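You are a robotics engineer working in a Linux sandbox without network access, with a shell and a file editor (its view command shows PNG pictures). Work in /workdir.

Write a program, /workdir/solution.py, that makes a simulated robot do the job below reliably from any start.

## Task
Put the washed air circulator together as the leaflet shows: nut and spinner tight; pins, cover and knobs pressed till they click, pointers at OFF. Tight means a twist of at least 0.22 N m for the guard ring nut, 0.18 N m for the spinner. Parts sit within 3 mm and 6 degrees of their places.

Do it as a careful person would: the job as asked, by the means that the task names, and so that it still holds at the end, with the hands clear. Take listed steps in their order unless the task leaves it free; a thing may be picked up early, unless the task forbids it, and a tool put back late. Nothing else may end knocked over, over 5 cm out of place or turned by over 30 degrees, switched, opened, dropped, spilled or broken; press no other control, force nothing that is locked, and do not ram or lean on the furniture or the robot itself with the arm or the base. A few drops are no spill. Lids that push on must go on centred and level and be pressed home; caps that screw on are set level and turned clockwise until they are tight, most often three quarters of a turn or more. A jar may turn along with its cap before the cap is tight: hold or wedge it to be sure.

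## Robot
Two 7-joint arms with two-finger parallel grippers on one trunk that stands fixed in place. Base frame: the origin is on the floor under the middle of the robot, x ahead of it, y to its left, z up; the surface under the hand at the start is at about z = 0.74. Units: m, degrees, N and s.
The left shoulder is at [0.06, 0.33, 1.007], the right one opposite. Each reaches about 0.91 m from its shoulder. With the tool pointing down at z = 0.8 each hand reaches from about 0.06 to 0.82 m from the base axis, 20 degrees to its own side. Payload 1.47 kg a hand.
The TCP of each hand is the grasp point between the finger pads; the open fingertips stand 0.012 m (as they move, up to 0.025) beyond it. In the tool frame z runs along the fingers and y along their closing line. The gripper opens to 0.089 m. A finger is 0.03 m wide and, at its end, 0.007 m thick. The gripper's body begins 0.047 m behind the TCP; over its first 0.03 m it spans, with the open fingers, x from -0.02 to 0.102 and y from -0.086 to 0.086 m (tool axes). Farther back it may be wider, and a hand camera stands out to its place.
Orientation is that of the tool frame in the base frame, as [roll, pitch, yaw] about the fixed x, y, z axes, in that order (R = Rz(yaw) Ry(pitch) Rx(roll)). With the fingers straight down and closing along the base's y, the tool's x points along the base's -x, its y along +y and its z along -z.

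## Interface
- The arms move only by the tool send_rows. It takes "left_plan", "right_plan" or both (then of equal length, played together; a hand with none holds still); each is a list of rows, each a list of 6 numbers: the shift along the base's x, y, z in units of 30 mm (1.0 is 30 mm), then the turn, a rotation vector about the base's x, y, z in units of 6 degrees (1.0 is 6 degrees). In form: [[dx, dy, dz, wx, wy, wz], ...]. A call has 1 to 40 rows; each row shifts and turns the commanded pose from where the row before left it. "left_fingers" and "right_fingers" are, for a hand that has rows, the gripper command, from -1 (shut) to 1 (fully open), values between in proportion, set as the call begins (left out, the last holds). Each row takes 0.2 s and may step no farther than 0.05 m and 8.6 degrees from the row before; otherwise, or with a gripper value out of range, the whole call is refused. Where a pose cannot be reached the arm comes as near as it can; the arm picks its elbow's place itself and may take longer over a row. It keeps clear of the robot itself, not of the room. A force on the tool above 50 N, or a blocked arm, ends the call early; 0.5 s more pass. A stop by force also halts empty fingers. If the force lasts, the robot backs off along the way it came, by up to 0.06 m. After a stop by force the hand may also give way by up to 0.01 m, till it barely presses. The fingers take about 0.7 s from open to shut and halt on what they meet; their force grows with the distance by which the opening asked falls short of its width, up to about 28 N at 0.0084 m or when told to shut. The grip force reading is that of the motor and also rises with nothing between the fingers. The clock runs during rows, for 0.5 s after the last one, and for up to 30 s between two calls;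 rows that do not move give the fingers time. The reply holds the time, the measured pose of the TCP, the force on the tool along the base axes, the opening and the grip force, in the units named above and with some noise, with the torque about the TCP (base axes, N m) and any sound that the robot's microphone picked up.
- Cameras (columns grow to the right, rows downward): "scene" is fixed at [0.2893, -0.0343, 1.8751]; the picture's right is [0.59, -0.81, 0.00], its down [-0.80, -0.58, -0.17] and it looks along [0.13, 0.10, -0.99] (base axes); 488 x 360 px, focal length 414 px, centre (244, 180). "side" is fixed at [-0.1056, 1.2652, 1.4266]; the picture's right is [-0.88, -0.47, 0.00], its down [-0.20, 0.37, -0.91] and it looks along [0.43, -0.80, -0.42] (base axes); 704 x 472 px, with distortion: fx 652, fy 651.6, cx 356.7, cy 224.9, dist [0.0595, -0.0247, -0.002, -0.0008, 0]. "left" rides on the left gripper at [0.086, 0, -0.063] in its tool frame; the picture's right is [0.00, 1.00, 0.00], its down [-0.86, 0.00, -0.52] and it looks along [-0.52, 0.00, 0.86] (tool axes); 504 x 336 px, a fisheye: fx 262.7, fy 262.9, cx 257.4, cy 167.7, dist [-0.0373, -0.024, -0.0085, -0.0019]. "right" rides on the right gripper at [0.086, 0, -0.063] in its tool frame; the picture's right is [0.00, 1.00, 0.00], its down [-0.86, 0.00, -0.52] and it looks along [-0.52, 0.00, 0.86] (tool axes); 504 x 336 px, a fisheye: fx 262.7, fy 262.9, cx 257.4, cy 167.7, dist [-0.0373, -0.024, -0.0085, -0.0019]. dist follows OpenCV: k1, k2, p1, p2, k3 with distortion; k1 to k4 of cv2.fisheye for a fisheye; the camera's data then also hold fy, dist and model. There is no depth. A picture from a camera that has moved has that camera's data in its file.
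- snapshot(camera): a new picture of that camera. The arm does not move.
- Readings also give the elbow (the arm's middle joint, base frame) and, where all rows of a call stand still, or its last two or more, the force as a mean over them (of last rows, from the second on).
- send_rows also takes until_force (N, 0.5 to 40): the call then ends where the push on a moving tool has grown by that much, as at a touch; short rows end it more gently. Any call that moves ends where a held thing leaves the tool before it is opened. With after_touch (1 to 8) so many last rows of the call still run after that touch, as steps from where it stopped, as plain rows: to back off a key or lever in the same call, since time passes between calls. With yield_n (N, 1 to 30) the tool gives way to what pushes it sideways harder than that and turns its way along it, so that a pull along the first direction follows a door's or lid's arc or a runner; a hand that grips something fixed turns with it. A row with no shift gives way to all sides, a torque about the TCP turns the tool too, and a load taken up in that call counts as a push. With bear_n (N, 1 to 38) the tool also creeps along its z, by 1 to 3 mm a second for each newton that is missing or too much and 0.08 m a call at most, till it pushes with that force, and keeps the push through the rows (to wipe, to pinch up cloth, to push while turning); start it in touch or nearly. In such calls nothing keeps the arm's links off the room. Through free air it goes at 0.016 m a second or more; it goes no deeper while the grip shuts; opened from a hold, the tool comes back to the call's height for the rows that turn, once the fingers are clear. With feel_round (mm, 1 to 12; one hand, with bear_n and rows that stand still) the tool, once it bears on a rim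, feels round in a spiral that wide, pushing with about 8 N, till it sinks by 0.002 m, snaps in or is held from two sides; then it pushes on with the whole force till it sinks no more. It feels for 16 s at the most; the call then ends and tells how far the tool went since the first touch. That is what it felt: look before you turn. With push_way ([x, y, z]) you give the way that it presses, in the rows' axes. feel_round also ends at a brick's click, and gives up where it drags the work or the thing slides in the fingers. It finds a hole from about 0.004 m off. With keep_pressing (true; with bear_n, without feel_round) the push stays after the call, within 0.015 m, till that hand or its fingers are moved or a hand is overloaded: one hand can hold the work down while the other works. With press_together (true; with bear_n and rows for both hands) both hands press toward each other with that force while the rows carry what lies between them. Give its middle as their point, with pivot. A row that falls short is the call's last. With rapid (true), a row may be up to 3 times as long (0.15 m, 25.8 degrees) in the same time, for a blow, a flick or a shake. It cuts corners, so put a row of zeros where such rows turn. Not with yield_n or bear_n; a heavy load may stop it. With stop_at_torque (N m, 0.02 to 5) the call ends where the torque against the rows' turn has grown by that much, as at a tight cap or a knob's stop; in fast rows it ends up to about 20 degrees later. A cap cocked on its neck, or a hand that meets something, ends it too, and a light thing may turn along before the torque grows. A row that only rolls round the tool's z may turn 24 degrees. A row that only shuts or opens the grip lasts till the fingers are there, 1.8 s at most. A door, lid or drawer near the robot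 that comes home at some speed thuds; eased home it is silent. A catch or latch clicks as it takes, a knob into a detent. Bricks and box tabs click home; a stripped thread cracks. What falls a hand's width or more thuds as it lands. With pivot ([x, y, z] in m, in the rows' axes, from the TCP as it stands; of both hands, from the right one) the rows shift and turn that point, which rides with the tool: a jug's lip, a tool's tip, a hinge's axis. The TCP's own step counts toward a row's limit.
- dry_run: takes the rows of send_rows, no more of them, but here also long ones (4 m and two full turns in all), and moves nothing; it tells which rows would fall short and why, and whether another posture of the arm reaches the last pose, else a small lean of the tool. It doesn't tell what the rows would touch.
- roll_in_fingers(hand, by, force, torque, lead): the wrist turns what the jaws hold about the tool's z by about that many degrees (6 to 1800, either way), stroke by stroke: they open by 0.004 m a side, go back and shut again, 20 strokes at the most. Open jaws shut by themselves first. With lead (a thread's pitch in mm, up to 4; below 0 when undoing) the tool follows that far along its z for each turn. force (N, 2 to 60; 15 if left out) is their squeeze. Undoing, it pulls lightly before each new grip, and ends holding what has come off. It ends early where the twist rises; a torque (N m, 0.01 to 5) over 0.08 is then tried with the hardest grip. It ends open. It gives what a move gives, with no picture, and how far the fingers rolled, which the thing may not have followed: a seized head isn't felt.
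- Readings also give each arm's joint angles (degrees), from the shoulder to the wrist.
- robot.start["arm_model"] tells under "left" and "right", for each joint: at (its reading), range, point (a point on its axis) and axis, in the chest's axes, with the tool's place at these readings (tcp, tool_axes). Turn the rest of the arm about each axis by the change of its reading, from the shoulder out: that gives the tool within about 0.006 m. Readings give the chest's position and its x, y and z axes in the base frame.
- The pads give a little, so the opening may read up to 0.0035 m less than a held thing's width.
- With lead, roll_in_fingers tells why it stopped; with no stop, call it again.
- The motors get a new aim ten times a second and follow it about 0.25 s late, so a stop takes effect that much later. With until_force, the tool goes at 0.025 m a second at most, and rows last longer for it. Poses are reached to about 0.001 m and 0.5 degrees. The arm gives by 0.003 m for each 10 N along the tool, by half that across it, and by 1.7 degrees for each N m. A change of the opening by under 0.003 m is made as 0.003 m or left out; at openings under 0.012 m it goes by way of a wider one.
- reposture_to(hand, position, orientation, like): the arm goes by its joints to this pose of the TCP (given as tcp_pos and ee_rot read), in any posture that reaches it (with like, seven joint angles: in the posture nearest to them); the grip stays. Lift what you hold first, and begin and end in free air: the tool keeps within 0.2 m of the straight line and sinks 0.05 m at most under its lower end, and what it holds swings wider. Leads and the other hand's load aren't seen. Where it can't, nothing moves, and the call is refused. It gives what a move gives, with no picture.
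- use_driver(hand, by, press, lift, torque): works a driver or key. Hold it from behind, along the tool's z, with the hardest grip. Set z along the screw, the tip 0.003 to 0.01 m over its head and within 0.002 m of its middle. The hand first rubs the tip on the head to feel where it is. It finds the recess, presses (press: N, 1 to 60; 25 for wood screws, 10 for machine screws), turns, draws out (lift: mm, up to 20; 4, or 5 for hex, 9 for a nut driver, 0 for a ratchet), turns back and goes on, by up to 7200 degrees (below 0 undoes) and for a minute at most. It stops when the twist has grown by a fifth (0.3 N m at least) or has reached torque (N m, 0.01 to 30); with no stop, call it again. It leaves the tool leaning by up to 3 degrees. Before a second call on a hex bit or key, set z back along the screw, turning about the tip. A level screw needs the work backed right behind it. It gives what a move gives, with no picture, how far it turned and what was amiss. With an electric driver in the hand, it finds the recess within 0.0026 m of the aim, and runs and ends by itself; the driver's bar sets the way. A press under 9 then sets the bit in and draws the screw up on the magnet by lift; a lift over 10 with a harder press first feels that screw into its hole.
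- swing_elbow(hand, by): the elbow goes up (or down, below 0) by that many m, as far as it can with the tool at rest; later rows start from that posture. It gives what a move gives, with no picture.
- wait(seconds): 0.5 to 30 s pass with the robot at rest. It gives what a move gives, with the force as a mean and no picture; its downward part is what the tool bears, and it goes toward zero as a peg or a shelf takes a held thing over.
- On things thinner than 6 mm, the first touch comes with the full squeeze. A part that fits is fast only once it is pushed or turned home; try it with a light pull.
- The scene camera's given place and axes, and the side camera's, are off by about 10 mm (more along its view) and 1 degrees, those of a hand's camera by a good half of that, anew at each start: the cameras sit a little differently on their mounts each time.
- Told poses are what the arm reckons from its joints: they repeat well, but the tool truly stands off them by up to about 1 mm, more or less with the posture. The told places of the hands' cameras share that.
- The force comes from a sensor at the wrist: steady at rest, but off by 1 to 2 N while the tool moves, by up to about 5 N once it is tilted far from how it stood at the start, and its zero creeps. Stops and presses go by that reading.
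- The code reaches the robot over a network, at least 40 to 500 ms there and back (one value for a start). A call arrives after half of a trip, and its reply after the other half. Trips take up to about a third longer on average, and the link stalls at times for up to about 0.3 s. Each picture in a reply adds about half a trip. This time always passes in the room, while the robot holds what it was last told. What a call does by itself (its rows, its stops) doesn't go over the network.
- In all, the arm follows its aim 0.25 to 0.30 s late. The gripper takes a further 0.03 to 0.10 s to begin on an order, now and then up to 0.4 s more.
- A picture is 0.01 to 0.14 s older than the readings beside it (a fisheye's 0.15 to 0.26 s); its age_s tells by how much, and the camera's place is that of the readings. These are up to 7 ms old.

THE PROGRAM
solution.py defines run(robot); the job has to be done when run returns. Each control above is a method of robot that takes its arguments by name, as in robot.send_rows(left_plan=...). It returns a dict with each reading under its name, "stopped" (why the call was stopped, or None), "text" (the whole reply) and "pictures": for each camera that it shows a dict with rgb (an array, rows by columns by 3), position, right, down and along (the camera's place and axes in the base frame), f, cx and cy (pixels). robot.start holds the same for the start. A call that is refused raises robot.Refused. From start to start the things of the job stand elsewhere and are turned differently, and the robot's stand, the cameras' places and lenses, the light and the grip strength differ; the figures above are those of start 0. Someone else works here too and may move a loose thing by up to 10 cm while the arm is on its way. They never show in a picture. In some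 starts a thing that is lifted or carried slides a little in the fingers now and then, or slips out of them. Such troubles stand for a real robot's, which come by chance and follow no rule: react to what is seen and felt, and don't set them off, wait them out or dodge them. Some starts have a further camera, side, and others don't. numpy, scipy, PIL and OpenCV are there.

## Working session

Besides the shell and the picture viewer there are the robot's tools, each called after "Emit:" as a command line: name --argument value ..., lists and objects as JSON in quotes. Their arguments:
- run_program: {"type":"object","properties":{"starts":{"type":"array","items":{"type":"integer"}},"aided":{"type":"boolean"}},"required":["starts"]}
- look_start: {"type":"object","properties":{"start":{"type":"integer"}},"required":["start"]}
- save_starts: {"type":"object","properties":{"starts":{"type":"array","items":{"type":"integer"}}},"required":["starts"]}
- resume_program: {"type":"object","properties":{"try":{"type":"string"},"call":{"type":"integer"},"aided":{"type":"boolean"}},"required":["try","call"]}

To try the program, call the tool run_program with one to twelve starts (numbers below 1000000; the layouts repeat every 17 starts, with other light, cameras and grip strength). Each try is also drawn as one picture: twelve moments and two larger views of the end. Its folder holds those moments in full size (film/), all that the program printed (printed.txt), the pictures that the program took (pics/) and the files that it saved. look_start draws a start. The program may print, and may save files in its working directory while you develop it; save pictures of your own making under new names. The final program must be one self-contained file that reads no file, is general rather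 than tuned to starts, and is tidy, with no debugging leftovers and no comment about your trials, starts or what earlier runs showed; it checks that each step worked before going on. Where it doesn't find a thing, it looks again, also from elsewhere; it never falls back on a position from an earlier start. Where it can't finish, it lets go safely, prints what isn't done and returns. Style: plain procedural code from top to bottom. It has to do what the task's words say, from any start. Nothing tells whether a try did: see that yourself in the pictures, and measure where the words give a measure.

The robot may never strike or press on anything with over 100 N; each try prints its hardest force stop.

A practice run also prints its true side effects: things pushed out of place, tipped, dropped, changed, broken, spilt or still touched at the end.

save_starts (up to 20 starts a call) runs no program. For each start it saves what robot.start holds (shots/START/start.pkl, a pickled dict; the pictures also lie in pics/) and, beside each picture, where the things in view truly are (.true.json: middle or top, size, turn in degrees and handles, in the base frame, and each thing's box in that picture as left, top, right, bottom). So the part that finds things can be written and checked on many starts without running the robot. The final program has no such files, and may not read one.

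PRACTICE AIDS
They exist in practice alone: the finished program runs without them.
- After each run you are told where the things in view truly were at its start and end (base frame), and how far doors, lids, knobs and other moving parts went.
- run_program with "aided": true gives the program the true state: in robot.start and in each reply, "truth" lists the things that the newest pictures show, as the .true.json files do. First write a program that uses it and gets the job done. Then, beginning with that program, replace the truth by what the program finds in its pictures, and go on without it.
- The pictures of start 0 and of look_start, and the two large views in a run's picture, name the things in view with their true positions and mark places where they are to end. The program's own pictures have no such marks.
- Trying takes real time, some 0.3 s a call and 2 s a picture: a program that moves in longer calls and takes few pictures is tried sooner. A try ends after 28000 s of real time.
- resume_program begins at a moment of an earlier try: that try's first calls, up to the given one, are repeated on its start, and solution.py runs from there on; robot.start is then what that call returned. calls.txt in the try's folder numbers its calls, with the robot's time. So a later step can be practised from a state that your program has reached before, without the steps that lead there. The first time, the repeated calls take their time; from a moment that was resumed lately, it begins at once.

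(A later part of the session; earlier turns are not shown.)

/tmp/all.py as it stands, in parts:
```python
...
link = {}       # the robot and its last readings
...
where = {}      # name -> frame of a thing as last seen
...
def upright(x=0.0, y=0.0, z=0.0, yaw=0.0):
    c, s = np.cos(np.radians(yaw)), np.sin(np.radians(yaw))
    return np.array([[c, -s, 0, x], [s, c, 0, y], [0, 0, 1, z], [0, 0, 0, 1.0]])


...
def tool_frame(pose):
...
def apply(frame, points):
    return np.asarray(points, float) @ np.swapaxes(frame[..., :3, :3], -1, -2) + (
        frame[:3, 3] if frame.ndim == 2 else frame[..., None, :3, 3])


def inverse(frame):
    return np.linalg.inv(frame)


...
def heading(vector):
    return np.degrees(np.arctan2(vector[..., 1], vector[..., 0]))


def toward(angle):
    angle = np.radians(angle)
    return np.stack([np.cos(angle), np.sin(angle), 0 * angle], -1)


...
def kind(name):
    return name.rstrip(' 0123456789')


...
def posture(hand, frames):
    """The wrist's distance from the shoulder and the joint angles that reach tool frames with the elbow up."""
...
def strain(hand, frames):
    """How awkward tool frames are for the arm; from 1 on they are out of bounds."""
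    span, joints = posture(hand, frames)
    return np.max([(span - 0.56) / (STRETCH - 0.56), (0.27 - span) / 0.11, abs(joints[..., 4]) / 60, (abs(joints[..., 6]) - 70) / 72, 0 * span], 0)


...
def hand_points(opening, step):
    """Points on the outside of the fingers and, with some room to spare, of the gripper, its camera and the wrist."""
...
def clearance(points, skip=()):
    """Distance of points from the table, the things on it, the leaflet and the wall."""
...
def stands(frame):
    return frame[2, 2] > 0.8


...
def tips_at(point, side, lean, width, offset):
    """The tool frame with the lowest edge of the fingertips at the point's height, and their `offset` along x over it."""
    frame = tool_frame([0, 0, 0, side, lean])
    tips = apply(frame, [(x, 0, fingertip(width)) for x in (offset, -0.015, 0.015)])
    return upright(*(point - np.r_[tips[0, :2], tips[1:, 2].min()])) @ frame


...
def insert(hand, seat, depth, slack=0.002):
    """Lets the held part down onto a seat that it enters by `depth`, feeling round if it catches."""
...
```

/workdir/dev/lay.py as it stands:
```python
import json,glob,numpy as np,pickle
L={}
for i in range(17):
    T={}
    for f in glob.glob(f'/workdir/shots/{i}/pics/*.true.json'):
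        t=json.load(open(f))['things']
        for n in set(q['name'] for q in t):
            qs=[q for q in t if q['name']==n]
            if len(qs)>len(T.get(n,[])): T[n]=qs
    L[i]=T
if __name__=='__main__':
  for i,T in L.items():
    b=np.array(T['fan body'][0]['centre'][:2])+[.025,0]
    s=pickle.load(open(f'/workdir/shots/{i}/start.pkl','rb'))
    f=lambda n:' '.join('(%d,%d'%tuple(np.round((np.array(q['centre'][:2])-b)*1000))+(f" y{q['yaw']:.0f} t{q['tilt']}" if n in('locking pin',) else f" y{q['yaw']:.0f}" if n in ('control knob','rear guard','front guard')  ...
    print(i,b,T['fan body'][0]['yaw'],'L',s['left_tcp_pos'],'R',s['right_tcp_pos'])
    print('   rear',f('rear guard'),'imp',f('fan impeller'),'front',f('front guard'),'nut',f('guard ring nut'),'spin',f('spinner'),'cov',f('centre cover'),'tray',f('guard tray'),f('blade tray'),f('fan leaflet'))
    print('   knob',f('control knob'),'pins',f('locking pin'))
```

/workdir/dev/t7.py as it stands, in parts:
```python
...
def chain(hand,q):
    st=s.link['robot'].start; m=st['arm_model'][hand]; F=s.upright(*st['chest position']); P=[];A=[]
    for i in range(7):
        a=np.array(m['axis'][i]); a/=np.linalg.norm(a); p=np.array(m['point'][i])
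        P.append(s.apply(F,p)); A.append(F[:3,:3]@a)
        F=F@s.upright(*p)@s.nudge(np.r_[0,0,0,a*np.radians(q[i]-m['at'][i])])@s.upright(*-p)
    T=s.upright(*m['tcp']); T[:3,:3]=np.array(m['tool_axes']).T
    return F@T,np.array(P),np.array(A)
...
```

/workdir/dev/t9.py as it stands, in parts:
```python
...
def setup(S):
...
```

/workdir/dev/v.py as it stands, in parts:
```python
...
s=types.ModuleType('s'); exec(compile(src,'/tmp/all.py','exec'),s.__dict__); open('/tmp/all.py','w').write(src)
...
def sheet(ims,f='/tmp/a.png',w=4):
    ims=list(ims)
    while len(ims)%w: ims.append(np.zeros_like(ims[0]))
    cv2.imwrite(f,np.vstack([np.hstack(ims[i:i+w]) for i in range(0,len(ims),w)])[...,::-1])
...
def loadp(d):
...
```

```bash
cd /workdir/dev && cat > t10.py <<'E'
from v import *
P=loadp(sys.argv[1]); last=None
for c,p in P.items():
    for t in p['truth'] or []:
        if t['name']==(sys.argv[2] if len(sys.argv)>2 else 'fan body'):
            r=(tuple(t['centre']),t['yaw'],t['tilt'])
            if r!=last: print(c,p['read']['time_s'],r)
            last=r
E
python t10.py 19:14; cd ..;  awk '$1>280 && $1<600' runs/019_start14/log.txt | cut -c1-200 | grep -v "'left_fingers': -0.0\|l 17 \|l 19 " | head -110
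```

```text
5 12.1 ((0.695, 0.09, 0.82), -90.0, 0)
277 588.6 ((0.695, 0.092, 0.82), -90.0, 0)
425 914.1 ((0.695, 0.092, 0.82), -95.0, 0)
 280.9 #157     . send l 1  (0.6587 0.1502 0.9356 s45 l-0) F [-0.1, 0.4, 0.2] Tz 0.01 o 0.022 q3 6 q7 63  
 283.9 #158     . repo l 0  (0.3808 0.4995 1.0002 s25 l5) F [-0.3, -0.2, 0.1] Tz -0.01 o 0.022 q3 -0 q7 -3  
 285.9 #159     . send l 2  (0.3789 0.5000 0.9999 s25 l5) F [-0.5, 0.0, 0.2] Tz -0.01 o 0.022 q3 -1 q7 -3  
 287.9 #160     . repo r 0  (0.6315 -0.0868 0.9548 s23 l25) F [-0.1, 0.0, -0.1] Tz 0.01 o 0.0423 q3 1 q7 0  
 289.1 #161     . send r 2  (0.6317 -0.0870 0.9547 s23 l25) F [0.0, 0.1, -0.3] Tz 0.01 o 0.0423 q3 1 q7 0  
 290.9 #163     . repo r 0  (0.6300 -0.2728 0.9547 s6 l25) F [0.1, -0.4, -0.2] Tz 0.01 o 0.0423 q3 -6 q7 -1  
 292.1 #164     . send r 2  (0.6306 -0.2701 0.9546 s6 l25) F [0.2, 0.1, -0.2] Tz 0.02 o 0.0423 q3 -6 q7 -0  
 292.1 #165     fit tray moved [ 0.1 -0.3  0. ] share 0.97 err [0.4 1.2 0. ] true [0.69, -0.195, 0.75] yaw -90.0/-90 tilt 0/0
 292.1 #165      seen front guard(22,-343) impeller(-104,200) cover(-75,-147) spinner(16,-182) nut(75,-170) pin 1(-119,-335) pin 2(-127,-394)
 292.1 #165   > install nut 0.008
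 292.1 #165    choose nut cost 0.68 right (0.7893 -0.0804 0.7733 s15 l40) (0.7149 0.0879 0.8793 s30 l40)
 292.1 #165    > pick right nut 0.049 0.062
 298.9 #166     . send r 1 {'right_fingers': 0.39639639639639634} (0.6305 -0.2701 0.9545 s6 l25) F [0.07, 0.1, -0.18] Tz 0.01 o 0.0624 q3 -7 q7 -0  
 300.7 #167     . repo r 0  (0.7893 -0.0799 0.8893 s15 l40) F [0.4, 0.3, 0.1] Tz 0.01 o 0.0624 q3 -2 q7 12  
 302.3 #168     . send r 4  (0.7889 -0.0807 0.8168 s15 l41) F [0.1, 0.1, -0.1] Tz 0.01 o 0.0624 q3 -4 q7 13  
 302.3 #169     fit nut moved [-0.7 -0.6  0. ] share 0.58 err [-0.9  0.5  0. ] true [0.795, -0.08, 0.751] yaw -90.0/-90 tilt 0/0
 304.2 #170     . send r 3  (0.7892 -0.0816 0.8038 s15 l40) F [0.1, 0.3, 0.0] Tz -0.01 o 0.0624 q3 -3 q7 13  
 307.2 #171     . send r 11 {'until_force': 5} (0.7891 -0.0809 0.7742 s15 l40) F [0.2, 0.1, -0.1] Tz 0.02 o 0.0624 q3 -4 q7 14  
 308.9 #172     . send r 1 {'right_fingers': -1.0} (0.7891 -0.0811 0.7746 s15 l40) F [0.11, 0.16, -0.01] Tz 0.01 o 0.0484 q3 -4 q7 13  
 308.9 #172     > regard right
 308.9 #173      fit nut moved [-0.  -0.6  0. ] share 0.40 err [-0.9 -0.1  0. ] true [0.795, -0.08, 0.751] yaw -90.0/-90 tilt 0/0
 308.9 #173       in hand [-15.8   0.3  26.7] err [-0.9 -0.1  0. ] true [0.795, -0.08, 0.751] yaw -90.0/-90 tilt 0/0
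 311.0 #174     . send r 4  (0.7887 -0.0818 0.8038 s15 l40) F [0.0, 0.2, -0.3] Tz 0.0 o 0.0484 q3 -3 q7 13  
 311.0 #174    > insert right 0.008 0.002
 316.2 #175     . send r 21  (0.7152 0.0884 0.8976 s30 l40) F [0.1, 0.2, -0.4] Tz 0.02 o 0.0484 q3 3 q7 11  
 316.2 #175     > regard right
 316.2 #176      fit nut moved [ 0.4 -0.2 -0. ] share 0.52 err [-0.9 -0.6 -0. ] true [0.721, 0.091, 0.874] yaw -75.0/-75 tilt 0/0
 316.2 #176       in hand [-15.5   0.7  26.9] err [-0.9 -0.6 -0. ] true [0.721, 0.091, 0.874] yaw -75.0/-75 tilt 0/0
 317.9 #177     . send r 2  (0.7149 0.0886 0.8912 s30 l40) F [0.0, 0.2, -0.2] Tz 0.0 o 0.0484 q3 2 q7 11  
 320.1 #178     . send r 9 {'until_force': 4} (0.7149 0.0881 0.8866 s30 l40) F [0.1, -0.2, -0.4] Tz -0.01 o 0.0484 q3 2 q7 11 stopped in row 7 (right hand): the force on the tool changed by as much as
 337.9 #179     . send r 3 {'bear_n': 8, 'feel_round': 4, 'push_way': [0, 0, -1]} (0.7115 0.0824 0.8804 s30 l41) F [0.01, -0.82, 7.0] Tz 0.0 o 0.0484 q3 0 q7 12  {'the right tool went since the first 
 337.9 #179    > let_go right 0.062
 339.5 #180     . send r 1 {'right_fingers': 0.39639639639639634} (0.7116 0.0824 0.8806 s30 l41) F [0.17, 0.09, -0.18] Tz 0.0 o 0.0624 q3 0 q7 12  
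 341.1 #181     . send r 4  (0.7083 0.0840 0.9007 s30 l40) F [0.1, 0.3, -0.2] Tz 0.0 o 0.0624 q3 2 q7 12  
 341.1 #181   > tighten nut 0.0013 0.109 0.42
 342.4 #182    . send r 2  (0.7084 0.0829 0.9405 s30 l40) F [-0.3, 0.3, -0.4] Tz -0.02 o 0.0624 q3 3 q7 11  
 344.9 #183    . repo r 0  (0.3998 -0.3000 0.9997 s5 l5) F [0.0, 0.3, 0.0] Tz 0.01 o 0.0624 q3 -0 q7 -0  
 346.1 #184    . send r 2  (0.3998 -0.2999 1.0006 s5 l5) F [0.2, 0.2, -0.1] Tz 0.01 o 0.0624 q3 -0 q7 0  
 347.5 #185    . send l 1 {'left_fingers': 0.39639639639639634} (0.3794 0.5004 0.9999 s25 l5) F [-0.33, -0.01, 0.31] Tz 0.0 o 0.062 q3 -1 q7 -3  
 351.2 #186    . repo l 0  (0.7091 0.0956 0.9529 s50 l5) F [-0.2, 0.0, 0.3] Tz 0.0 o 0.062 q3 1 q7 72  
 353.6 #187    . send l 4  (0.7195 0.0900 0.9044 s50 l5) F [-0.3, -0.2, 0.3] Tz 0.0 o 0.062 q3 1 q7 73  
 356.6 #188    . send l 11 {'until_force': 6} (0.7196 0.0903 0.8747 s50 l5) F [-0.4, -0.4, 0.5] Tz 0.01 o 0.062 q3 1 q7 74  
 357.8 #189    . send l 2  (0.7203 0.0910 0.8727 s50 l5) F [-0.4, -0.4, 0.4] Tz 0.01 o 0.062 q3 1 q7 73  
 359.7 #190    . send l 1 {'left_fingers': -1.0} (0.7205 0.0901 0.8731 s50 l5) F [0.14, -0.71, 0.32] Tz 0.0 o 0.0496 q3 1 q7 73  
 366.9 #191    . send l 18 {'stop_at_torque': 0.12} (0.7175 0.0856 0.8726 s-90 l5) F [-3.9, -3.4, 0.1] Tz 0.04 o 0.0496 q3 27 q7 -64  
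 368.5 #192    . send l 1 {'left_fingers': 0.39639639639639634} (0.7175 0.0855 0.8726 s-90 l5) F [-0.24, -0.14, 0.07] Tz 0.01 o 0.0616 q3 27 q7 -64  
 375.2 #194    . send l 2  (0.7197 0.0909 0.8716 s50 l5) F [-0.2, -0.3, 0.2] Tz 0.0 o 0.0616 q3 -2 q7 72  
 376.9 #195    . send l 1 {'left_fingers': -1.0} (0.7182 0.0923 0.8716 s50 l5) F [-4.25, 2.22, 1.7] Tz -0.02 o 0.0496 q3 -2 q7 72  
 381.3 #196    . send l 18 {'stop_at_torque': 0.12} (0.7186 0.0905 0.8713 s-91 l5) F [-7.6, 3.2, 0.5] Tz 0.05 o 0.0496 q3 25 q7 -65  
 383.8 #197    . send l 1 {'left_fingers': 0.39639639639639634} (0.7183 0.0904 0.8712 s-91 l5) F [-0.65, -0.1, 0.14] Tz 0.01 o 0.0616 q3 25 q7 -65  
 389.5 #199    . send l 2  (0.7204 0.0912 0.8732 s50 l5) F [-0.6, -0.2, 0.2] Tz 0.0 o 0.0616 q3 -4 q7 72  
 391.5 #200    . send l 1 {'left_fingers': -1.0} (0.7190 0.0922 0.8736 s50 l5) F [-1.77, 1.54, 0.98] Tz -0.03 o 0.0484 q3 -4 q7 72  
 396.7 #201    . send l 18 {'stop_at_torque': 0.12} (0.7184 0.0902 0.8729 s-90 l5) F [-6.7, 2.5, 0.9] Tz 0.04 o 0.0484 q3 23 q7 -65  
 398.3 #202    . send l 1 {'left_fingers': 0.39639639639639634} (0.7184 0.0901 0.8730 s-90 l5) F [-0.51, 0.19, 0.13] Tz 0.01 o 0.0624 q3 23 q7 -65  
 404.1 #204    . send l 2  (0.7199 0.0904 0.8733 s50 l5) F [-0.3, -0.4, 0.3] Tz -0.01 o 0.0624 q3 -5 q7 71  
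 406.0 #205    . send l 1 {'left_fingers': -1.0} (0.7193 0.0921 0.8738 s50 l5) F [-1.44, 1.38, 2.34] Tz 0.03 o 0.0496 q3 -5 q7 71  
 410.4 #206    . send l 18 {'stop_at_torque': 0.12} (0.7185 0.0906 0.8729 s-90 l5) F [-4.5, 3.1, 1.8] Tz 0.04 o 0.0496 q3 22 q7 -66  
 412.0 #207    . send l 1 {'left_fingers': 0.39639639639639634} (0.7184 0.0906 0.8729 s-90 l5) F [-0.47, -0.01, 0.39] Tz 0.01 o 0.0624 q3 22 q7 -66  
 417.8 #209    . send l 2  (0.7197 0.0909 0.8739 s50 l5) F [-0.2, -0.3, 0.5] Tz 0.0 o 0.0624 q3 -6 q7 71  
 419.5 #210    . send l 1 {'left_fingers': -1.0} (0.7190 0.0920 0.8738 s50 l5) F [-2.77, 1.8, 1.15] Tz -0.03 o 0.05 q3 -6 q7 71  
 424.4 #211    . send l 18 {'stop_at_torque': 0.12} (0.7187 0.0909 0.8730 s-90 l5) F [-5.4, 2.9, 0.9] Tz 0.05 o 0.05 q3 21 q7 -66  
 426.0 #212    . send l 1 {'left_fingers': 0.39639639639639634} (0.7187 0.0909 0.8731 s-90 l5) F [-0.48, 0.08, 0.06] Tz 0.01 o 0.062 q3 21 q7 -66  
 431.8 #214    . send l 2  (0.7203 0.0905 0.8734 s50 l5) F [-0.1, -0.2, 0.1] Tz -0.01 o 0.062 q3 -7 q7 71  
 433.7 #215    . send l 1 {'left_fingers': -1.0} (0.7189 0.0913 0.8732 s50 l5) F [-3.56, 1.16, 1.15] Tz -0.02 o 0.0488 q3 -7 q7 71  
 438.5 #216    . send l 18 {'stop_at_torque': 0.12} (0.7189 0.0914 0.8729 s-90 l5) F [-1.4, 2.4, 0.4] Tz 0.05 o 0.0488 q3 20 q7 -66  
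 439.7 #217    . send l 1 {'left_fingers': 0.39639639639639634} (0.7193 0.0896 0.8730 s-90 l5) F [-0.73, 0.31, 0.13] Tz 0.02 o 0.0616 q3 20 q7 -66  
 445.5 #219    . send l 2  (0.7201 0.0919 0.8730 s50 l5) F [-0.5, -0.4, 0.5] Tz 0.0 o 0.0616 q3 -8 q7 70  
 447.4 #220    . send l 1 {'left_fingers': -1.0} (0.7196 0.0922 0.8732 s50 l5) F [-2.83, 1.23, 0.77] Tz 0.02 o 0.0496 q3 -8 q7 70  
 451.8 #221    . send l 18 {'stop_at_torque': 0.12} (0.7189 0.0907 0.8727 s-90 l5) F [-5.2, 2.1, 0.1] Tz 0.05 o 0.0496 q3 20 q7 -66  
 453.4 #222    . send l 1 {'left_fingers': 0.39639639639639634} (0.7189 0.0907 0.8728 s-90 l5) F [-0.54, 0.04, 0.17] Tz 0.01 o 0.0624 q3 20 q7 -66  
 459.4 #224    . send l 2  (0.7208 0.0899 0.8739 s50 l5) F [-0.1, -0.7, 0.5] Tz 0.01 o 0.0624 q3 -8 q7 70  
 461.3 #225    . send l 1 {'left_fingers': -1.0} (0.7189 0.0913 0.8731 s50 l5) F [-3.41, 1.56, 1.51] Tz -0.04 o 0.05 q3 -8 q7 70  
 465.7 #226    . send l 18 {'stop_at_torque': 0.12} (0.7191 0.0915 0.8723 s-90 l4) F [-7.5, 4.5, 0.7] Tz 0.05 o 0.05 q3 19 q7 -66  
 467.7 #227    . send l 1 {'left_fingers': 0.39639639639639634} (0.7189 0.0916 0.8722 s-90 l4) F [-1.0, -0.24, 0.18] Tz 0.02 o 0.062 q3 19 q7 -66  
 473.5 #229    . send l 2  (0.7205 0.0909 0.8725 s50 l5) F [-0.4, -0.5, -0.1] Tz 0.0 o 0.062 q3 -8 q7 70  
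 475.4 #230    . send l 1 {'left_fingers': -1.0} (0.7191 0.0917 0.8732 s50 l5) F [-2.68, 1.42, 0.9] Tz -0.02 o 0.0488 q3 -9 q7 70  
 479.8 #231    . send l 18 {'stop_at_torque': 0.12} (0.7191 0.0912 0.8724 s-90 l5) F [-5.7, 2.9, 0.9] Tz 0.03 o 0.0488 q3 19 q7 -67  
 481.4 #232    . send l 1 {'left_fingers': 0.39639639639639634} (0.7190 0.0912 0.8725 s-90 l5) F [-0.46, -0.33, 0.12] Tz 0.01 o 0.0616 q3 19 q7 -67  
 487.2 #234    . send l 2  (0.7204 0.0913 0.8732 s50 l5) F [-0.2, -0.5, 0.2] Tz 0.01 o 0.0616 q3 -9 q7 70  
 488.9 #235    . send l 1 {'left_fingers': -1.0} (0.7198 0.0924 0.8731 s50 l5) F [-1.82, 1.3, 1.08] Tz 0.03 o 0.0496 q3 -9 q7 70  
 493.3 #236    . send l 18 {'stop_at_torque': 0.12} (0.7190 0.0909 0.8726 s-90 l5) F [-4.9, 2.3, 0.1] Tz 0.05 o 0.0496 q3 19 q7 -67  
 494.9 #237    . send l 1 {'left_fingers': 0.39639639639639634} (0.7190 0.0908 0.8727 s-90 l5) F [-0.6, -0.05, 0.0] Tz 0.01 o 0.0624 q3 19 q7 -67  
 500.7 #239    . send l 2  (0.7208 0.0915 0.8733 s50 l5) F [-0.2, -0.6, 0.1] Tz 0.01 o 0.0624 q3 -9 q7 70  
 502.4 #240    . send l 1 {'left_fingers': -1.0} (0.7199 0.0923 0.8735 s50 l5) F [-3.25, 0.82, 1.06] Tz 0.0 o 0.05 q3 -9 q7 70  
 506.9 #241    . send l 18 {'stop_at_torque': 0.12} (0.7190 0.0907 0.8728 s-90 l5) F [-6.3, 1.3, 1.4] Tz 0.06 o 0.05 q3 18 q7 -66  
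 508.5 #242    . send l 1 {'left_fingers': 0.39639639639639634} (0.7190 0.0907 0.8727 s-90 l5) F [-0.59, -0.42, 0.17] Tz 0.01 o 0.062 q3 18 q7 -66  
 514.3 #244    . send l 2  (0.7205 0.0915 0.8733 s50 l5) F [-0.3, -0.4, 0.0] Tz 0.0 o 0.062 q3 -9 q7 69  
 516.2 #245    . send l 1 {'left_fingers': -1.0} (0.7198 0.0924 0.8727 s50 l5) F [-3.63, 1.79, 1.0] Tz -0.04 o 0.0488 q3 -9 q7 69  
 520.6 #246    . send l 18 {'stop_at_torque': 0.12} (0.7190 0.0911 0.8721 s-90 l5) F [-4.5, 1.6, 0.1] Tz 0.04 o 0.0488 q3 18 q7 -67  
 522.2 #247    . send l 1 {'left_fingers': 0.39639639639639634} (0.7190 0.0911 0.8723 s-90 l5) F [-0.71, -0.06, -0.04] Tz 0.01 o 0.0616 q3 18 q7 -67  
 528.0 #249    . send l 2  (0.7206 0.0919 0.8724 s50 l5) F [-0.5, -0.3, 0.2] Tz 0.0 o 0.0616 q3 -9 q7 70  
 529.7 #250    . send l 1 {'left_fingers': -1.0} (0.7200 0.0925 0.8725 s50 l5) F [-3.55, 1.73, 1.07] Tz -0.02 o 0.0492 q3 -10 q7 70  
 534.5 #251    . send l 18 {'stop_at_torque': 0.12} (0.7189 0.0905 0.8718 s-90 l5) F [-5.2, 1.6, 0.0] Tz 0.05 o 0.0492 q3 18 q7 -66  
 536.1 #252    . send l 1 {'left_fingers': 0.39639639639639634} (0.7189 0.0905 0.8719 s-90 l5) F [-0.54, -0.15, -0.05] Tz 0.02 o 0.0624 q3 18 q7 -66  
 541.9 #254    . send l 2  (0.7200 0.0913 0.8739 s50 l5) F [-0.3, -0.3, 0.2] Tz -0.01 o 0.0624 q3 -10 q7 70  
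 543.6 #255    . send l 1 {'left_fingers': -1.0} (0.7193 0.0916 0.8741 s50 l5) F [-3.51, 1.1, 1.29] Tz -0.01 o 0.05 q3 -10 q7 70  
 548.8 #256    . send l 18 {'stop_at_torque': 0.12} (0.7191 0.0917 0.8735 s-90 l5) F [-4.6, 2.6, 1.0] Tz 0.04 o 0.05 q3 18 q7 -67  
 550.4 #257    . send l 1 {'left_fingers': 0.39639639639639634} (0.7191 0.0917 0.8736 s-90 l5) F [-0.38, -0.36, 0.25] Tz 0.01 o 0.062 q3 18 q7 -67  
 556.3 #259    . send l 2  (0.7190 0.0911 0.8727 s50 l5) F [-0.5, -0.4, 0.3] Tz 0.0 o 0.062 q3 -10 q7 70  
 558.0 #260    . send l 1 {'left_fingers': -1.0} (0.7187 0.0913 0.8728 s50 l5) F [-4.03, 1.13, 1.28] Tz -0.03 o 0.0488 q3 -10 q7 70  
 562.5 #261    . send l 18 {'stop_at_torque': 0.12} (0.7192 0.0922 0.8724 s-90 l5) F [-3.0, 2.4, 0.8] Tz 0.04 o 0.0488 q3 18 q7 -67  
 564.2 #262    . send l 1 {'left_fingers': 0.39639639639639634} (0.7193 0.0922 0.8725 s-90 l5) F [-0.39, -0.1, 0.4] Tz 0.01 o 0.062 q3 18 q7 -67  
 569.9 #264    . send l 2  (0.7203 0.0907 0.8733 s50 l5) F [-0.2, -0.5, 0.3] Tz 0.0 o 0.062 q3 -10 q7 70  
 571.9 #265    . send l 1 {'left_fingers': -1.0} (0.7196 0.0919 0.8737 s50 l5) F [-3.42, 1.83, 1.13] Tz 0.0 o 0.0492 q3 -10 q7 70  
 574.3 #266    . send l 18 {'stop_at_torque': 0.12} (0.7198 0.0918 0.8734 s-4 l5) F [1.1, -0.1, 0.3] Tz -0.15 o 0.0492 q3 1 q7 17 stopped in row 9 (left hand): the torque grew by the amount asked; the
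 575.5 #267    . send l 2  (0.7198 0.0918 0.8734 s-5 l5) F [-0.2, -0.4, 0.2] Tz 0.2 o 0.0492 q3 1 q7 16  
 576.7 #268    . send l 2  (0.7198 0.0918 0.8734 s-6 l5) F [-0.4, -0.7, 0.3] Tz 0.24 o 0.0492 q3 1 q7 15  
 577.9 #269    . send l 2  (0.7198 0.0918 0.8734 s-8 l5) F [-0.4, -0.5, 0.0] Tz 0.4 o 0.0492 q3 2 q7 14  
 579.1 #270    . send l 2  (0.7198 0.0918 0.8734 s-9 l5) F [-0.5, 0.0, 0.3] Tz 0.19 o 0.0492 q3 2 q7 12  
 580.3 #271    . send l 2  (0.7198 0.0918 0.8734 s-11 l5) F [-0.5, -1.2, 0.1] Tz 0.56 o 0.0492 q3 2 q7 11  
```

```bash
cd /workdir && ls runs/019_start0 runs/019_start0/film | head -40; tail -12 runs/019_start0/log.txt | cut -c1-700
```

```text
runs/019_start0:
calls.txt
film
film.png
log.txt
pics
printed.txt
snaps.pks
solution.py

runs/019_start0/film:
00_0s.png
01_6s.png
02_18s.png
03_24s.png
04_36s.png
05_43s.png
06_57s.png
07_62s.png
08_75s.png
09_81s.png
10_92s.png
11_97s.png
    try: r=f(*a,**k)
           ~^^^^^^^^
  File "solution.py", line 689, in survey
    views = [look(hand, point, 0.30, turn, 25) for point in points]
             ~~~~^^^^^^^^^^^^^^^^^^^^^^^^^^^^^
  File "solution.py", line 370, in look
    travel(hand, options[np.argmin(np.maximum(strain(hand, options), 0.85) + 10 * (room(hand, options) < 0.02))])
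    ~~~~~~^^^^^^^^^^^^^^^^^^^^^^^^^^^^^^^^^^^^^^^^^^^^^^^^^^^^^^^^^^^^^^^^^^^^^^^^^^^^^^^^^^^^^^^^^^^^^^^^^^^^^^^
  File "solution.py", line 331, in travel
    raise Setback(f'the {hand} arm was stopped on its way: {stop}')
<run_path>.Setback: the right arm was stopped on its way: stopped (right hand): the arm was blocked (forearm on something outside); the commanded pose is now the measured one
```

View /workdir/start0/pics/000_side.png

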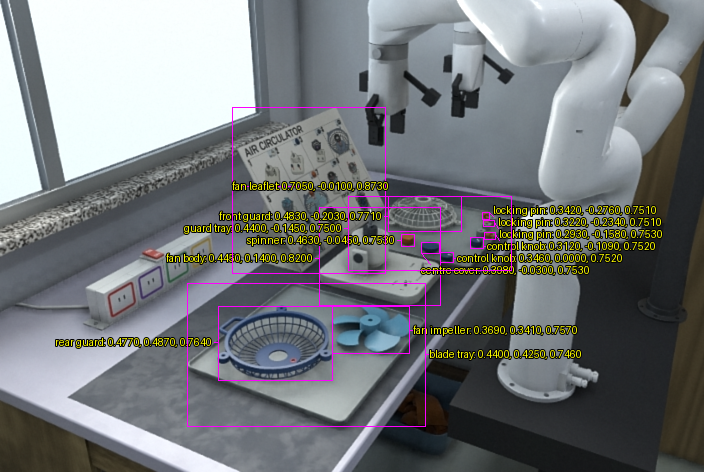

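View /workdir/runs/019_start0/film.png

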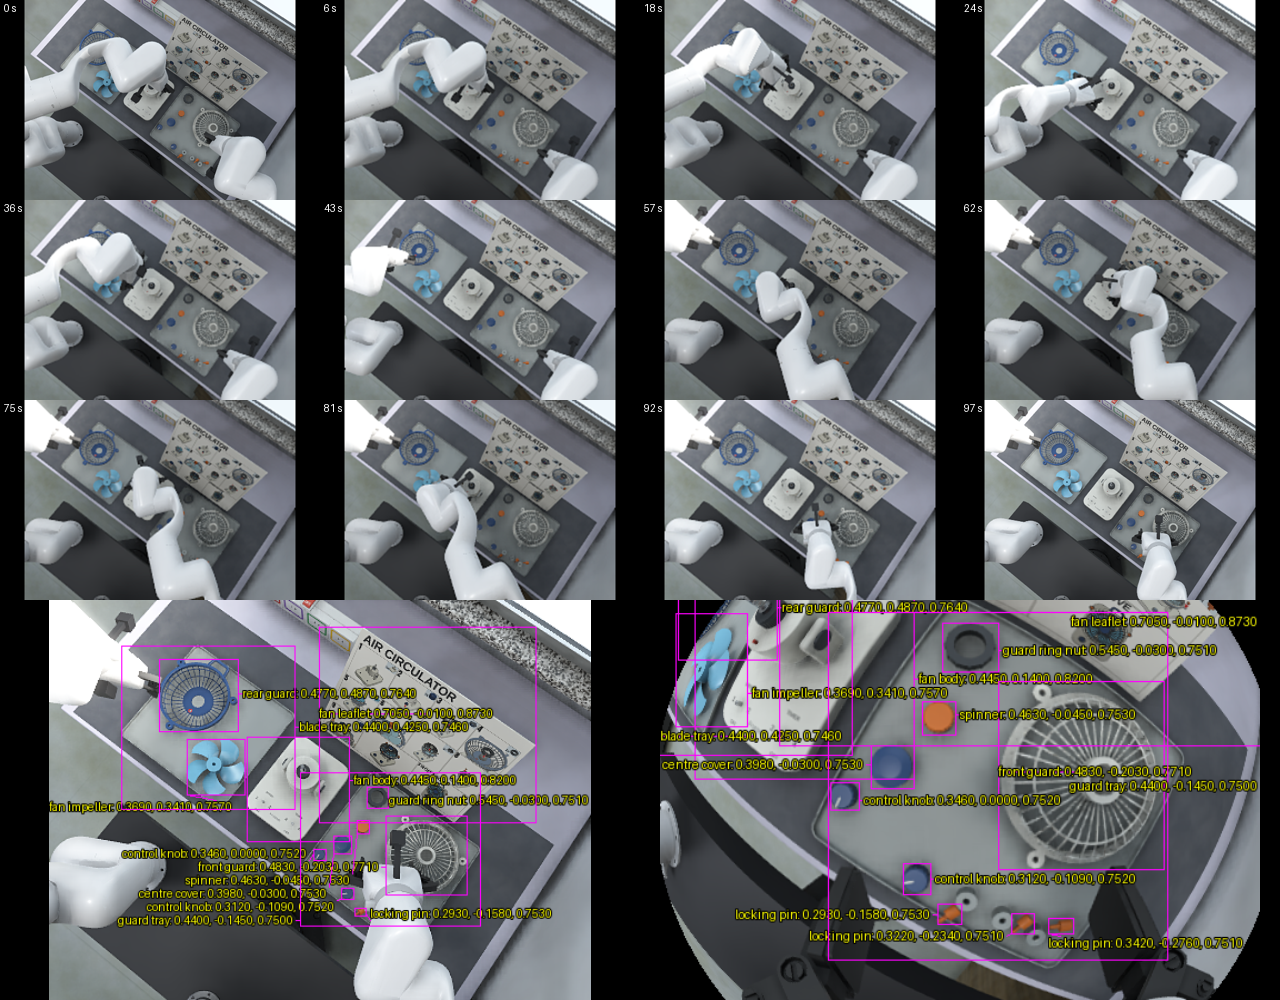

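```bash
cd /workdir && grep -n "repo r" runs/019_start0/log.txt | tail -3 | cut -c1-600; tail -5 runs/019_start0/calls.txt | cut -c1-900; cat dev/t7.py dev/kin.py
```

```text
45:  84.7 #50   . repo r 0  (0.4523 0.0970 0.9902 s-74 l-5) F [0.0, 0.1, 0.1] Tz 0.02 o 0.0888 q3 -1 q7 118  
51:  92.3 #54   . repo r 0  (0.3845 -0.0429 0.9542 s41 l25) F [0.0, -0.3, 0.8] Tz 0.02 o 0.0888 q3 1 q7 -0  
53:  96.4 #57   . repo r 0  (0.3936 -0.1281 0.9589 s32 l25) F [-0.1, -0.7, 1.2] Tz 0.05 o 0.0888 q3 5 q7 -5 stopped (right hand): the arm was blocked (forearm on something outside); the commanded pose is now the measured one {'the right forearm leant on something, up to 50 N': '', 'hardest press of base, trunk or arm so far': '36 N', 'stopped (right hand)': 'the arm was blocked (forearm on something outside); the commanded pose is now the measured one'}
53 88.9 s send_rows
54 92.3 s reposture_to
55 93.6 s send_rows
56 93.9 s snapshot
57 96.4 s reposture_to
from v import *
s.link['robot']=types.SimpleNamespace(start=pickle.load(open('/workdir/shots/0/start.pkl','rb')))
def chain(hand,q):
    st=s.link['robot'].start; m=st['arm_model'][hand]; F=s.upright(*st['chest position']); P=[];A=[]
    for i in range(7):
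        a=np.array(m['axis'][i]); a/=np.linalg.norm(a); p=np.array(m['point'][i])
        P.append(s.apply(F,p)); A.append(F[:3,:3]@a)
        F=F@s.upright(*p)@s.nudge(np.r_[0,0,0,a*np.radians(q[i]-m['at'][i])])@s.upright(*-p)
    T=s.upright(*m['tcp']); T[:3,:3]=np.array(m['tool_axes']).T
    return F@T,np.array(P),np.array(A)
if __name__=='__main__':
  r=np.random.default_rng(0)
  for h in s.HANDS:
    for i in range(6):
        q=r.uniform([-40,-20,0,40,-50,10,-150],[40,60,0,130,50,110,150]); T=chain(h,q)[0]
        print(h,q,s.posture(h,T)[1]-q)
import numpy as np, pickle
from scipy.spatial.transform import Rotation as Rot
from scipy.optimize import least_squares
M=pickle.load(open('/workdir/shots/0/start.pkl','rb'))['arm_model']
CH=np.array([0,0,1.007])
def fk(h,q,pts=False):
    m=M[h]; R=np.eye(3); t=np.zeros(3); P=[]
    for i in range(7):
        a=np.array(m['axis'][i]); a/=np.linalg.norm(a); p=np.array(m['point'][i])
        P.append(R@p+t+CH)
        Ri=Rot.from_rotvec(a*np.radians(q[i]-m['at'][i])).as_matrix()
        t=t+R@(p-Ri@p); R=R@Ri
    out=(R@np.array(m['tcp'])+t+CH, R@np.array(m['tool_axes']).T)
    return out+(np.array(P),) if pts else out
if __name__=='__main__':
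    for h in M:
        P=np.array(M[h]['point']); print(h,np.linalg.norm(P[3]-P[1]),np.linalg.norm(P[4]-P[3]),P[6]-P[5],np.array(M[h]['tcp'])-P[6])
        print(np.round(fk(h,[0]*7,True)[2],4),np.round(fk(h,[0]*7)[0],4),np.round(fk(h,[0]*7)[1],3))
        for q4 in (10,15,18,20,22,23,24,25,30,40,150,160,170,180):
            P=fk(h,[0,0,0,q4,0,0,0],True)[2]; print(q4,round(np.linalg.norm(P[4]-P[1]),4),end='; ')
        print()
```

```bash
cd /workdir/dev && cat > t11.py <<'E'
from t7 import *
from t9 import setup
from scipy.optimize import least_squares
setup(0)
T=s.tool_frame([0.3936,-0.1281,0.9589,32,25]); q0=s.posture('right',T)[1]
def res(x):
    q=np.insert(x,2,5); F=chain('right',q)[0]
    return np.r_[(F-T)[:3,3]*10,(F-T)[:3,:3].ravel()]
r=least_squares(res,np.delete(q0,2)); q=np.insert(r.x,2,5); F,P,A=chain('right',q)
print(q0,q,r.cost); np.set_printoptions(precision=3); print(P[3],A[3],P[4], 'body',s.where['body'][:3,3])
F,P,A=chain('right',q0); print(P[3],A[3])
for S in range(17):
    setup(S); st=s.link['robot'].start; print(S,s.where['body'][:2,3],np.array(st['right_elbow']),round(st['right_elbow'][1]-s.where['body'][1,3],3),st['right_joint angles'][:3], round(s.heading(s.where['body'][:3,0]),1), st['arm_model']['right']['point'][0])
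E
python t11.py
```

```text
[ 30.54 -31.43   0.   156.56  -0.84  29.86  -0.  ] [ 26.4  -31.5    5.   156.51   5.86  29.99  -5.19] 9.024999314285993e-15
[-0.039 -0.374  1.284] [-0.509  0.859 -0.045] [ 0.243 -0.214  1.151] body [0.47 0.14 0.74]
[-0.033 -0.385  1.284] [-0.508  0.861  0.   ]
0 [0.47 0.14] [-0.004 -0.356  1.297] -0.496 [20.0, -23.5, -2.7] 0.0 [0.06, -0.33, 0.0]
1 [0.62 0.09] [ 0.014 -0.421  1.287] -0.511 [50.1, -28.7, -26.7] 0.0 [0.06, -0.33, 0.0]
2 [0.62 0.09] [ 0.019 -0.188  1.265] -0.278 [-58.7, -35.9, 47.5] 0.0 [0.06, -0.33, 0.0]
3 [0.717 0.145] [-0.006 -0.357  1.296] -0.502 [20.0, -24.0, -3.0] 0.0 [0.06, -0.33, 0.0]
4 [0.62 0.09] [-0.004 -0.418  1.284] -0.508 [43.0, -30.5, -22.6] 0.0 [0.06, -0.33, 0.0]
5 [0.67 0.14] [ 0.053 -0.37   1.302] -0.51 [49.9, -16.1, -23.6] 0.0 [0.06, -0.33, 0.0]
6 [0.66  0.153] [-0.009 -0.358  1.295] -0.511 [19.8, -24.7, -3.2] -1.0 [0.06, -0.33, 0.0]
7 [0.613 0.091] [ 0.002 -0.426  1.283] -0.517 [47.1, -30.9, -25.3] 0.0 [0.06, -0.33, 0.0]
8 [0.47 0.14] [-0.04  -0.366  1.285] -0.506 [22.0, -31.1, 4.2] 0.0 [0.06, -0.33, 0.0]
9 [0.72 0.09] [ 0.021 -0.222  1.281] -0.312 [-52.1, -29.1, 43.4] 0.0 [0.06, -0.33, 0.0]
10 [0.57 0.14] [ 0.015 -0.367  1.299] -0.507 [25.3, -20.8, -16.2] 0.0 [0.06, -0.33, 0.0]
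11 [0.67 0.09] [ 0.029 -0.42   1.289] -0.51 [55.5, -26.9, -29.7] 0.0 [0.06, -0.33, 0.0]
12 [0.67 0.09] [ 0.059 -0.41   1.294] -0.5 [59.7, -20.2, -49.2] 0.0 [0.06, -0.33, 0.0]
13 [0.67 0.14] [ 0.038 -0.364  1.302] -0.504 [29.6, -16.5, -20.9] 0.0 [0.06, -0.33, 0.0]
14 [0.72 0.09] [ 0.045 -0.428  1.288] -0.518 [64.0, -27.0, -35.0] 0.0 [0.06, -0.33, 0.0]
15 [0.67 0.09] [ 0.08  -0.395  1.297] -0.485 [70.1, -17.1, -50.6] 0.0 [0.06, -0.33, 0.0]
16 [0.711 0.145] [ 0.095 -0.363  1.301] -0.508 [71.8, -9.7, -55.6] -1.0 [0.06, -0.33, 0.0]
```

```bash
cd /workdir/dev && cat > t12.py <<'E'
from t9 import *
setup(0); st=s.link['robot'].start
for h in s.HANDS: print(h,st['arm_model'][h]['range'])
for S in range(17):
    setup(S); B=s.inverse(s.where['body']); out=[]
    for n in ('pin 1','pin 2','pin 3'):
        if n not in s.where: out.append('--'); continue
        F=B@s.where[n]; hd=s.apply(F,[0,0,0.02]); out.append('(%4.0f %4.0f %4.1f h%4.0f t%3.0f)'%(hd[0]*1000,hd[1]*1000,hd[2]*1000,s.heading(F[:3,2]),np.degrees(np.arccos(F[2,2]))))
    print(S,s.where['body'][:2,3],*out)
E
python t12.py; cat lay.py | head -20
```

```text
left [[-175.0, 175.0], [-116.0, 118.0], [-175.0, 175.0], [-3.0, 181.0], [-175.0, 175.0], [-95.0, 178.0], [-175.0, 175.0]]
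right [[-175.0, 175.0], [-116.0, 118.0], [-175.0, 175.0], [-3.0, 181.0], [-175.0, 175.0], [-95.0, 178.0], [-175.0, 175.0]]
0 [0.47 0.14] (-174 -293 11.5 h  59 t103) (-142 -375 10.9 h -13 t 91) (-124 -421 10.9 h -55 t 91)
1 [0.62 0.09] (-150 -305 27.0 h   0 t  0) (-163 -380 10.9 h -30 t 91) (-117 -423 10.9 h -71 t 91)
2 [0.62 0.09] (-170 -289 10.9 h 177 t 91) (-137 -382 10.9 h -33 t 91) (-111 -416 10.9 h-107 t 91)
3 [0.72 0.14] (-171 -298 10.9 h  75 t 91) (-151 -350 27.0 h   0 t  0) (-171 -424 10.9 h  92 t 91)
4 [0.62 0.09] (-111 -285 10.9 h -34 t 91) (-118 -340 10.9 h -47 t 91) ( -95 -462  9.2 h-103 t116)
5 [0.67 0.14] (-115 -293 10.9 h 116 t 91) (-151 -373 10.9 h 130 t 91) (-110 -431 10.9 h  15 t 91)
6 [0.66 0.15] (-121 -284 10.9 h 145 t 91) (-109 -350 10.9 h 106 t 91) (-114 -486  6.9 h  -5 t 91)
7 [0.61 0.09] (-170 -308 10.9 h  81 t 91) (-171 -353 10.9 h 106 t 91) (-117 -384 10.9 h   9 t 91)
8 [0.47 0.14] (-173 -271 12.3 h  -2 t105) (-127 -352 10.9 h-115 t 91) (-138 -425 10.9 h   6 t 91)
9 [0.72 0.09] (-150 -305 27.0 h   0 t  0) (-163 -333 10.9 h  42 t 91) (-197 -455  6.9 h-139 t 91)
10 [0.57 0.14] (-137 -318 10.9 h-125 t 91) (-113 -348 10.9 h -22 t 91) (-177 -468  6.9 h  -3 t 91)
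11 [0.67 0.09] (-125 -287 10.9 h-159 t 91) (-116 -374 10.9 h 100 t 91) (-168 -419 10.9 h-152 t 91)
12 [0.67 0.09] (-150 -305 27.0 h   0 t  0) (-169 -339 10.9 h  77 t 91) (-160 -462  6.9 h 165 t 91)
13 [0.67 0.14] (-150 -305 27.0 h   0 t  0) (-131 -346 10.9 h-174 t 91) (-128 -407 10.9 h 165 t 91)
14 [0.72 0.09] (-107 -316 10.9 h -41 t 91) (-113 -355 10.9 h -62 t 91) (-137 -377 10.9 h 112 t 91)
15 [0.67 0.09] (-150 -305 27.0 h   0 t  0) (-173 -356 12.3 h  -3 t105) (-167 -394 10.9 h  76 t 91)
16 [0.71 0.14] (-130 -272 10.9 h 105 t 91) (-148 -350 27.0 h   0 t  0) (-104 -479  6.9 h -22 t 91)
import json,glob,numpy as np,pickle
L={}
for i in range(17):
    T={}
    for f in glob.glob(f'/workdir/shots/{i}/pics/*.true.json'):
        t=json.load(open(f))['things']
        for n in set(q['name'] for q in t):
            qs=[q for q in t if q['name']==n]
            if len(qs)>len(T.get(n,[])): T[n]=qs
    L[i]=T
if __name__=='__main__':
  for i,T in L.items():
    b=np.array(T['fan body'][0]['centre'][:2])+[.025,0]
    s=pickle.load(open(f'/workdir/shots/{i}/start.pkl','rb'))
    f=lambda n:' '.join('(%d,%d'%tuple(np.round((np.array(q['centre'][:2])-b)*1000))+(f" y{q['yaw']:.0f} t{q['tilt']}" if n in('locking pin',) else f" y{q['yaw']:.0f}" if n in ('control knob','rear guard','front guard') else '')+')' for q in T.get(n,[]))
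    print(i,b,T['fan body'][0]['yaw'],'L',s['left_tcp_pos'],'R',s['right_tcp_pos'])
    print('   rear',f('rear guard'),'imp',f('fan impeller'),'front',f('front guard'),'nut',f('guard ring nut'),'spin',f('spinner'),'cov',f('centre cover'),'tray',f('guard tray'),f('blade tray'),f('fan leaflet'))
    print('   knob',f('control knob'),'pins',f('locking pin'))
```

```bash
cd /workdir/dev && cat > t13.py <<'E'
from t9 import *
U=s.UP
def corner_at(x,side,lean,width,z=0.0015):
    return s.tips_at(np.array([x,0,z]),side,lean,width,-0.015*np.sign(lean))
def base(F):
    hd=s.apply(F,[0,0,0.02]); return s.upright(hd[0],hd[1],hd[2]-0.007,s.heading(F[:3,2]))
fam={}
fam['head']=[(s.tips_at(np.array([x,0,0.0015]),side,0,0.014,0),0.020) for side in (0,180) for x in (-0.015,-0.008,0,0.008,0.015)]
fam['headlean']=[(corner_at(x,side,lean,0.014),0.020) for side in (0,180) for lean in (-20,20,35) for x in (-0.004,0,0.004)]
fam['stem']=[(s.tips_at(np.array([-0.0235,0,0.0015]),side,0,0.0055,0),0.013) for side in (0,180)]
fam['long']=[(s.tips_at(np.array([-0.0065,y,0.0015]),side,0,0.027,0),0.033) for side in (90,-90) for y in (-0.011,0,0.011)]
fam['stand']=[(corner_at(x,180,lean,0.014),0.020) for lean in (50,57,64) for x in (0,0.003)]
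for S in range(17):
    setup(S)
    for n in list(s.where):
        if s.kind(n) in('knob','nut','spinner','impeller','rear guard','front guard'): del s.where[n]
    for n in ('pin 1','pin 2','pin 3'):
        F=s.where[n]
        if s.stands(F): continue
        L=base(F); out=[]
        for k,G in fam.items():
            best=(-9,9)
            for g,gap in G:
                T=L@g; pts=s.apply(T,s.hand_points(gap,0.003)); c=s.clearance(pts,[n]).min(); st=s.strain('right',T)
                if st<1 and c>best[0]: best=(c,st)
            out.append('%s %5.1f'%(k,best[0]*1000) if best[0]>-1 else '%s   ---'%k)
        print(S,n,*out,sep='  ')
E
python t13.py
```

```text
0  pin 1  head  -5.0  headlean  -4.6  stem  -1.6  long  -1.8  stand   ---
0  pin 2  head  -6.6  headlean  -5.5  stem  -5.5  long   1.1  stand   ---
0  pin 3  head   2.9  headlean   1.8  stem  -7.1  long  -6.3  stand   ---
1  pin 2  head  -1.9  headlean  -0.5  stem  -1.9  long  -6.3  stand   ---
1  pin 3  head   3.4  headlean   3.2  stem  -6.2  long   1.7  stand   ---
2  pin 1  head  -1.4  headlean  -0.5  stem  -6.9  long  -1.9  stand  -0.1
2  pin 2  head  -6.6  headlean  -5.5  stem  -6.9  long   1.8  stand   ---
2  pin 3  head   9.0  headlean   7.1  stem   7.4  long   5.3  stand   ---
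3  pin 1  head  -6.6  headlean  -5.3  stem  -3.2  long  -0.9  stand   ---
3  pin 3  head  -1.7  headlean  -1.4  stem  -1.7  long  -1.5  stand   ---
4  pin 1  head   9.4  headlean   9.4  stem   8.4  long   9.7  stand   ---
4  pin 2  head   5.5  headlean   4.2  stem   0.1  long   2.6  stand   ---
4  pin 3  head   7.0  headlean   6.8  stem  -1.8  long   5.8  stand   ---
5  pin 1  head   5.4  headlean   4.8  stem   9.1  long   9.7  stand   4.8
5  pin 2  head  -5.6  headlean  -6.8  stem  -6.7  long  -5.5  stand   ---
5  pin 3  head  -1.7  headlean  -1.0  stem  -1.9  long   2.0  stand   ---
6  pin 1  head   4.2  headlean   4.2  stem   9.1  long   9.7  stand   ---
6  pin 2  head   7.5  headlean   6.0  stem   9.1  long   9.7  stand   ---
6  pin 3  head   5.4  headlean   5.4  stem   5.1  long   5.7  stand   ---
7  pin 1  head  -4.6  headlean  -3.7  stem  -4.2  long  -2.0  stand   ---
7  pin 2  head  -6.6  headlean  -5.2  stem  -4.7  long  -0.1  stand   ---
7  pin 3  head   9.4  headlean   9.4  stem  -7.1  long  -6.3  stand   ---
8  pin 1  head   1.0  headlean  -0.1  stem  -1.3  long   9.8  stand   ---
8  pin 2  head  -2.8  headlean  -5.2  stem   5.8  long   7.0  stand   ---
8  pin 3  head   1.4  headlean  -0.5  stem   1.1  long   3.8  stand   ---
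9  pin 2  head  -6.6  headlean  -5.2  stem  -3.1  long  -1.9  stand   ---
9  pin 3  head   5.4  headlean   5.4  stem  -1.6  long  -1.7  stand   ---
10  pin 1  head  -6.6  headlean  -6.1  stem  -5.7  long   2.0  stand  -7.1
10  pin 2  head   9.4  headlean   9.4  stem  -6.9  long  -4.1  stand   ---
10  pin 3  head  -1.5  headlean  -1.0  stem   5.1  long   5.7  stand   ---
11  pin 1  head   9.4  headlean   9.4  stem   9.1  long  -1.7  stand   0.8
11  pin 2  head   5.1  headlean   5.3  stem   6.6  long   9.7  stand   ---
11  pin 3  head  -1.8  headlean  -1.5  stem  -6.4  long  -1.8  stand  -1.4
12  pin 2  head  -4.1  headlean  -4.4  stem  -6.9  long   1.7  stand   ---
12  pin 3  head  -1.4  headlean  -1.7  stem  -1.6  long   4.9  stand  -1.1
13  pin 2  head   9.4  headlean   6.5  stem   9.1  long  -6.3  stand  -1.8
13  pin 3  head   9.4  headlean   9.3  stem   9.1  long  -6.3  stand  -1.1
14  pin 1  head   2.5  headlean   3.3  stem  -6.9  long   5.7  stand   ---
14  pin 2  head   3.5  headlean   3.9  stem  -1.7  long   0.2  stand   1.7
14  pin 3  head  -2.5  headlean  -2.3  stem  -6.9  long  -2.2  stand   ---
15  pin 2  head  -1.6  headlean  -0.1  stem  -1.5  long  -4.9  stand   ---
15  pin 3  head  -6.6  headlean  -5.5  stem  -2.0  long  -1.7  stand   ---
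16  pin 1  head   9.4  headlean   9.4  stem  -2.2  long   9.7  stand   8.0
16  pin 3  head   5.4  headlean   5.4  stem  -1.8  long   5.7  stand   ---
```

```bash
cd /workdir/dev && cat > t14.py <<'E'
from t9 import *
K=2.0
def px(p): return np.round(np.stack([(-p[...,1]*1000-255)*K, (-p[...,0]*1000-85)*K],-1)).astype(np.int32)
def draw(extra=None):
    im=np.full((int(125*K),int(245*K),3),255,np.uint8); B=s.inverse(s.where['body'])
    T=B@s.where['tray 1']; a=np.arange(0,360,5.0)+2; n=s.toward(a)
    for r in (0.015,0.011): cv2.polylines(im,[px(s.apply(T,n*r+np.sign(n)*[0.14,0.15,0]))],True,(120,120,120),1)
    for k,F in s.where.items():
        F=B@F
        if s.kind(k)=='socket': cv2.polylines(im,[px(s.apply(F,n*0.011))],True,(0,0,0),1)
        if s.kind(k)=='pin':
            for r,z0,z1 in ((0.007,0.013,0.027),(0.00275,0,0.013)):
                P=np.vstack([n*r+[0,0,z0],n*r+[0,0,z1]]); cv2.fillPoly(im,[cv2.convexHull(px(s.apply(F,P)))],(240,120,20))
    return im
if __name__=='__main__':
  ims=[]
  for S in range(17):
    setup(S); im=draw(); cv2.putText(im,str(S),(4,20),0,0.7,(0,0,255),2); cv2.rectangle(im,(0,0),(im.shape[1]-1,im.shape[0]-1),(0,0,255)); ims.append(im)
  sheet(ims,w=3)
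E
python t14.py
```

```text
(no output)
```

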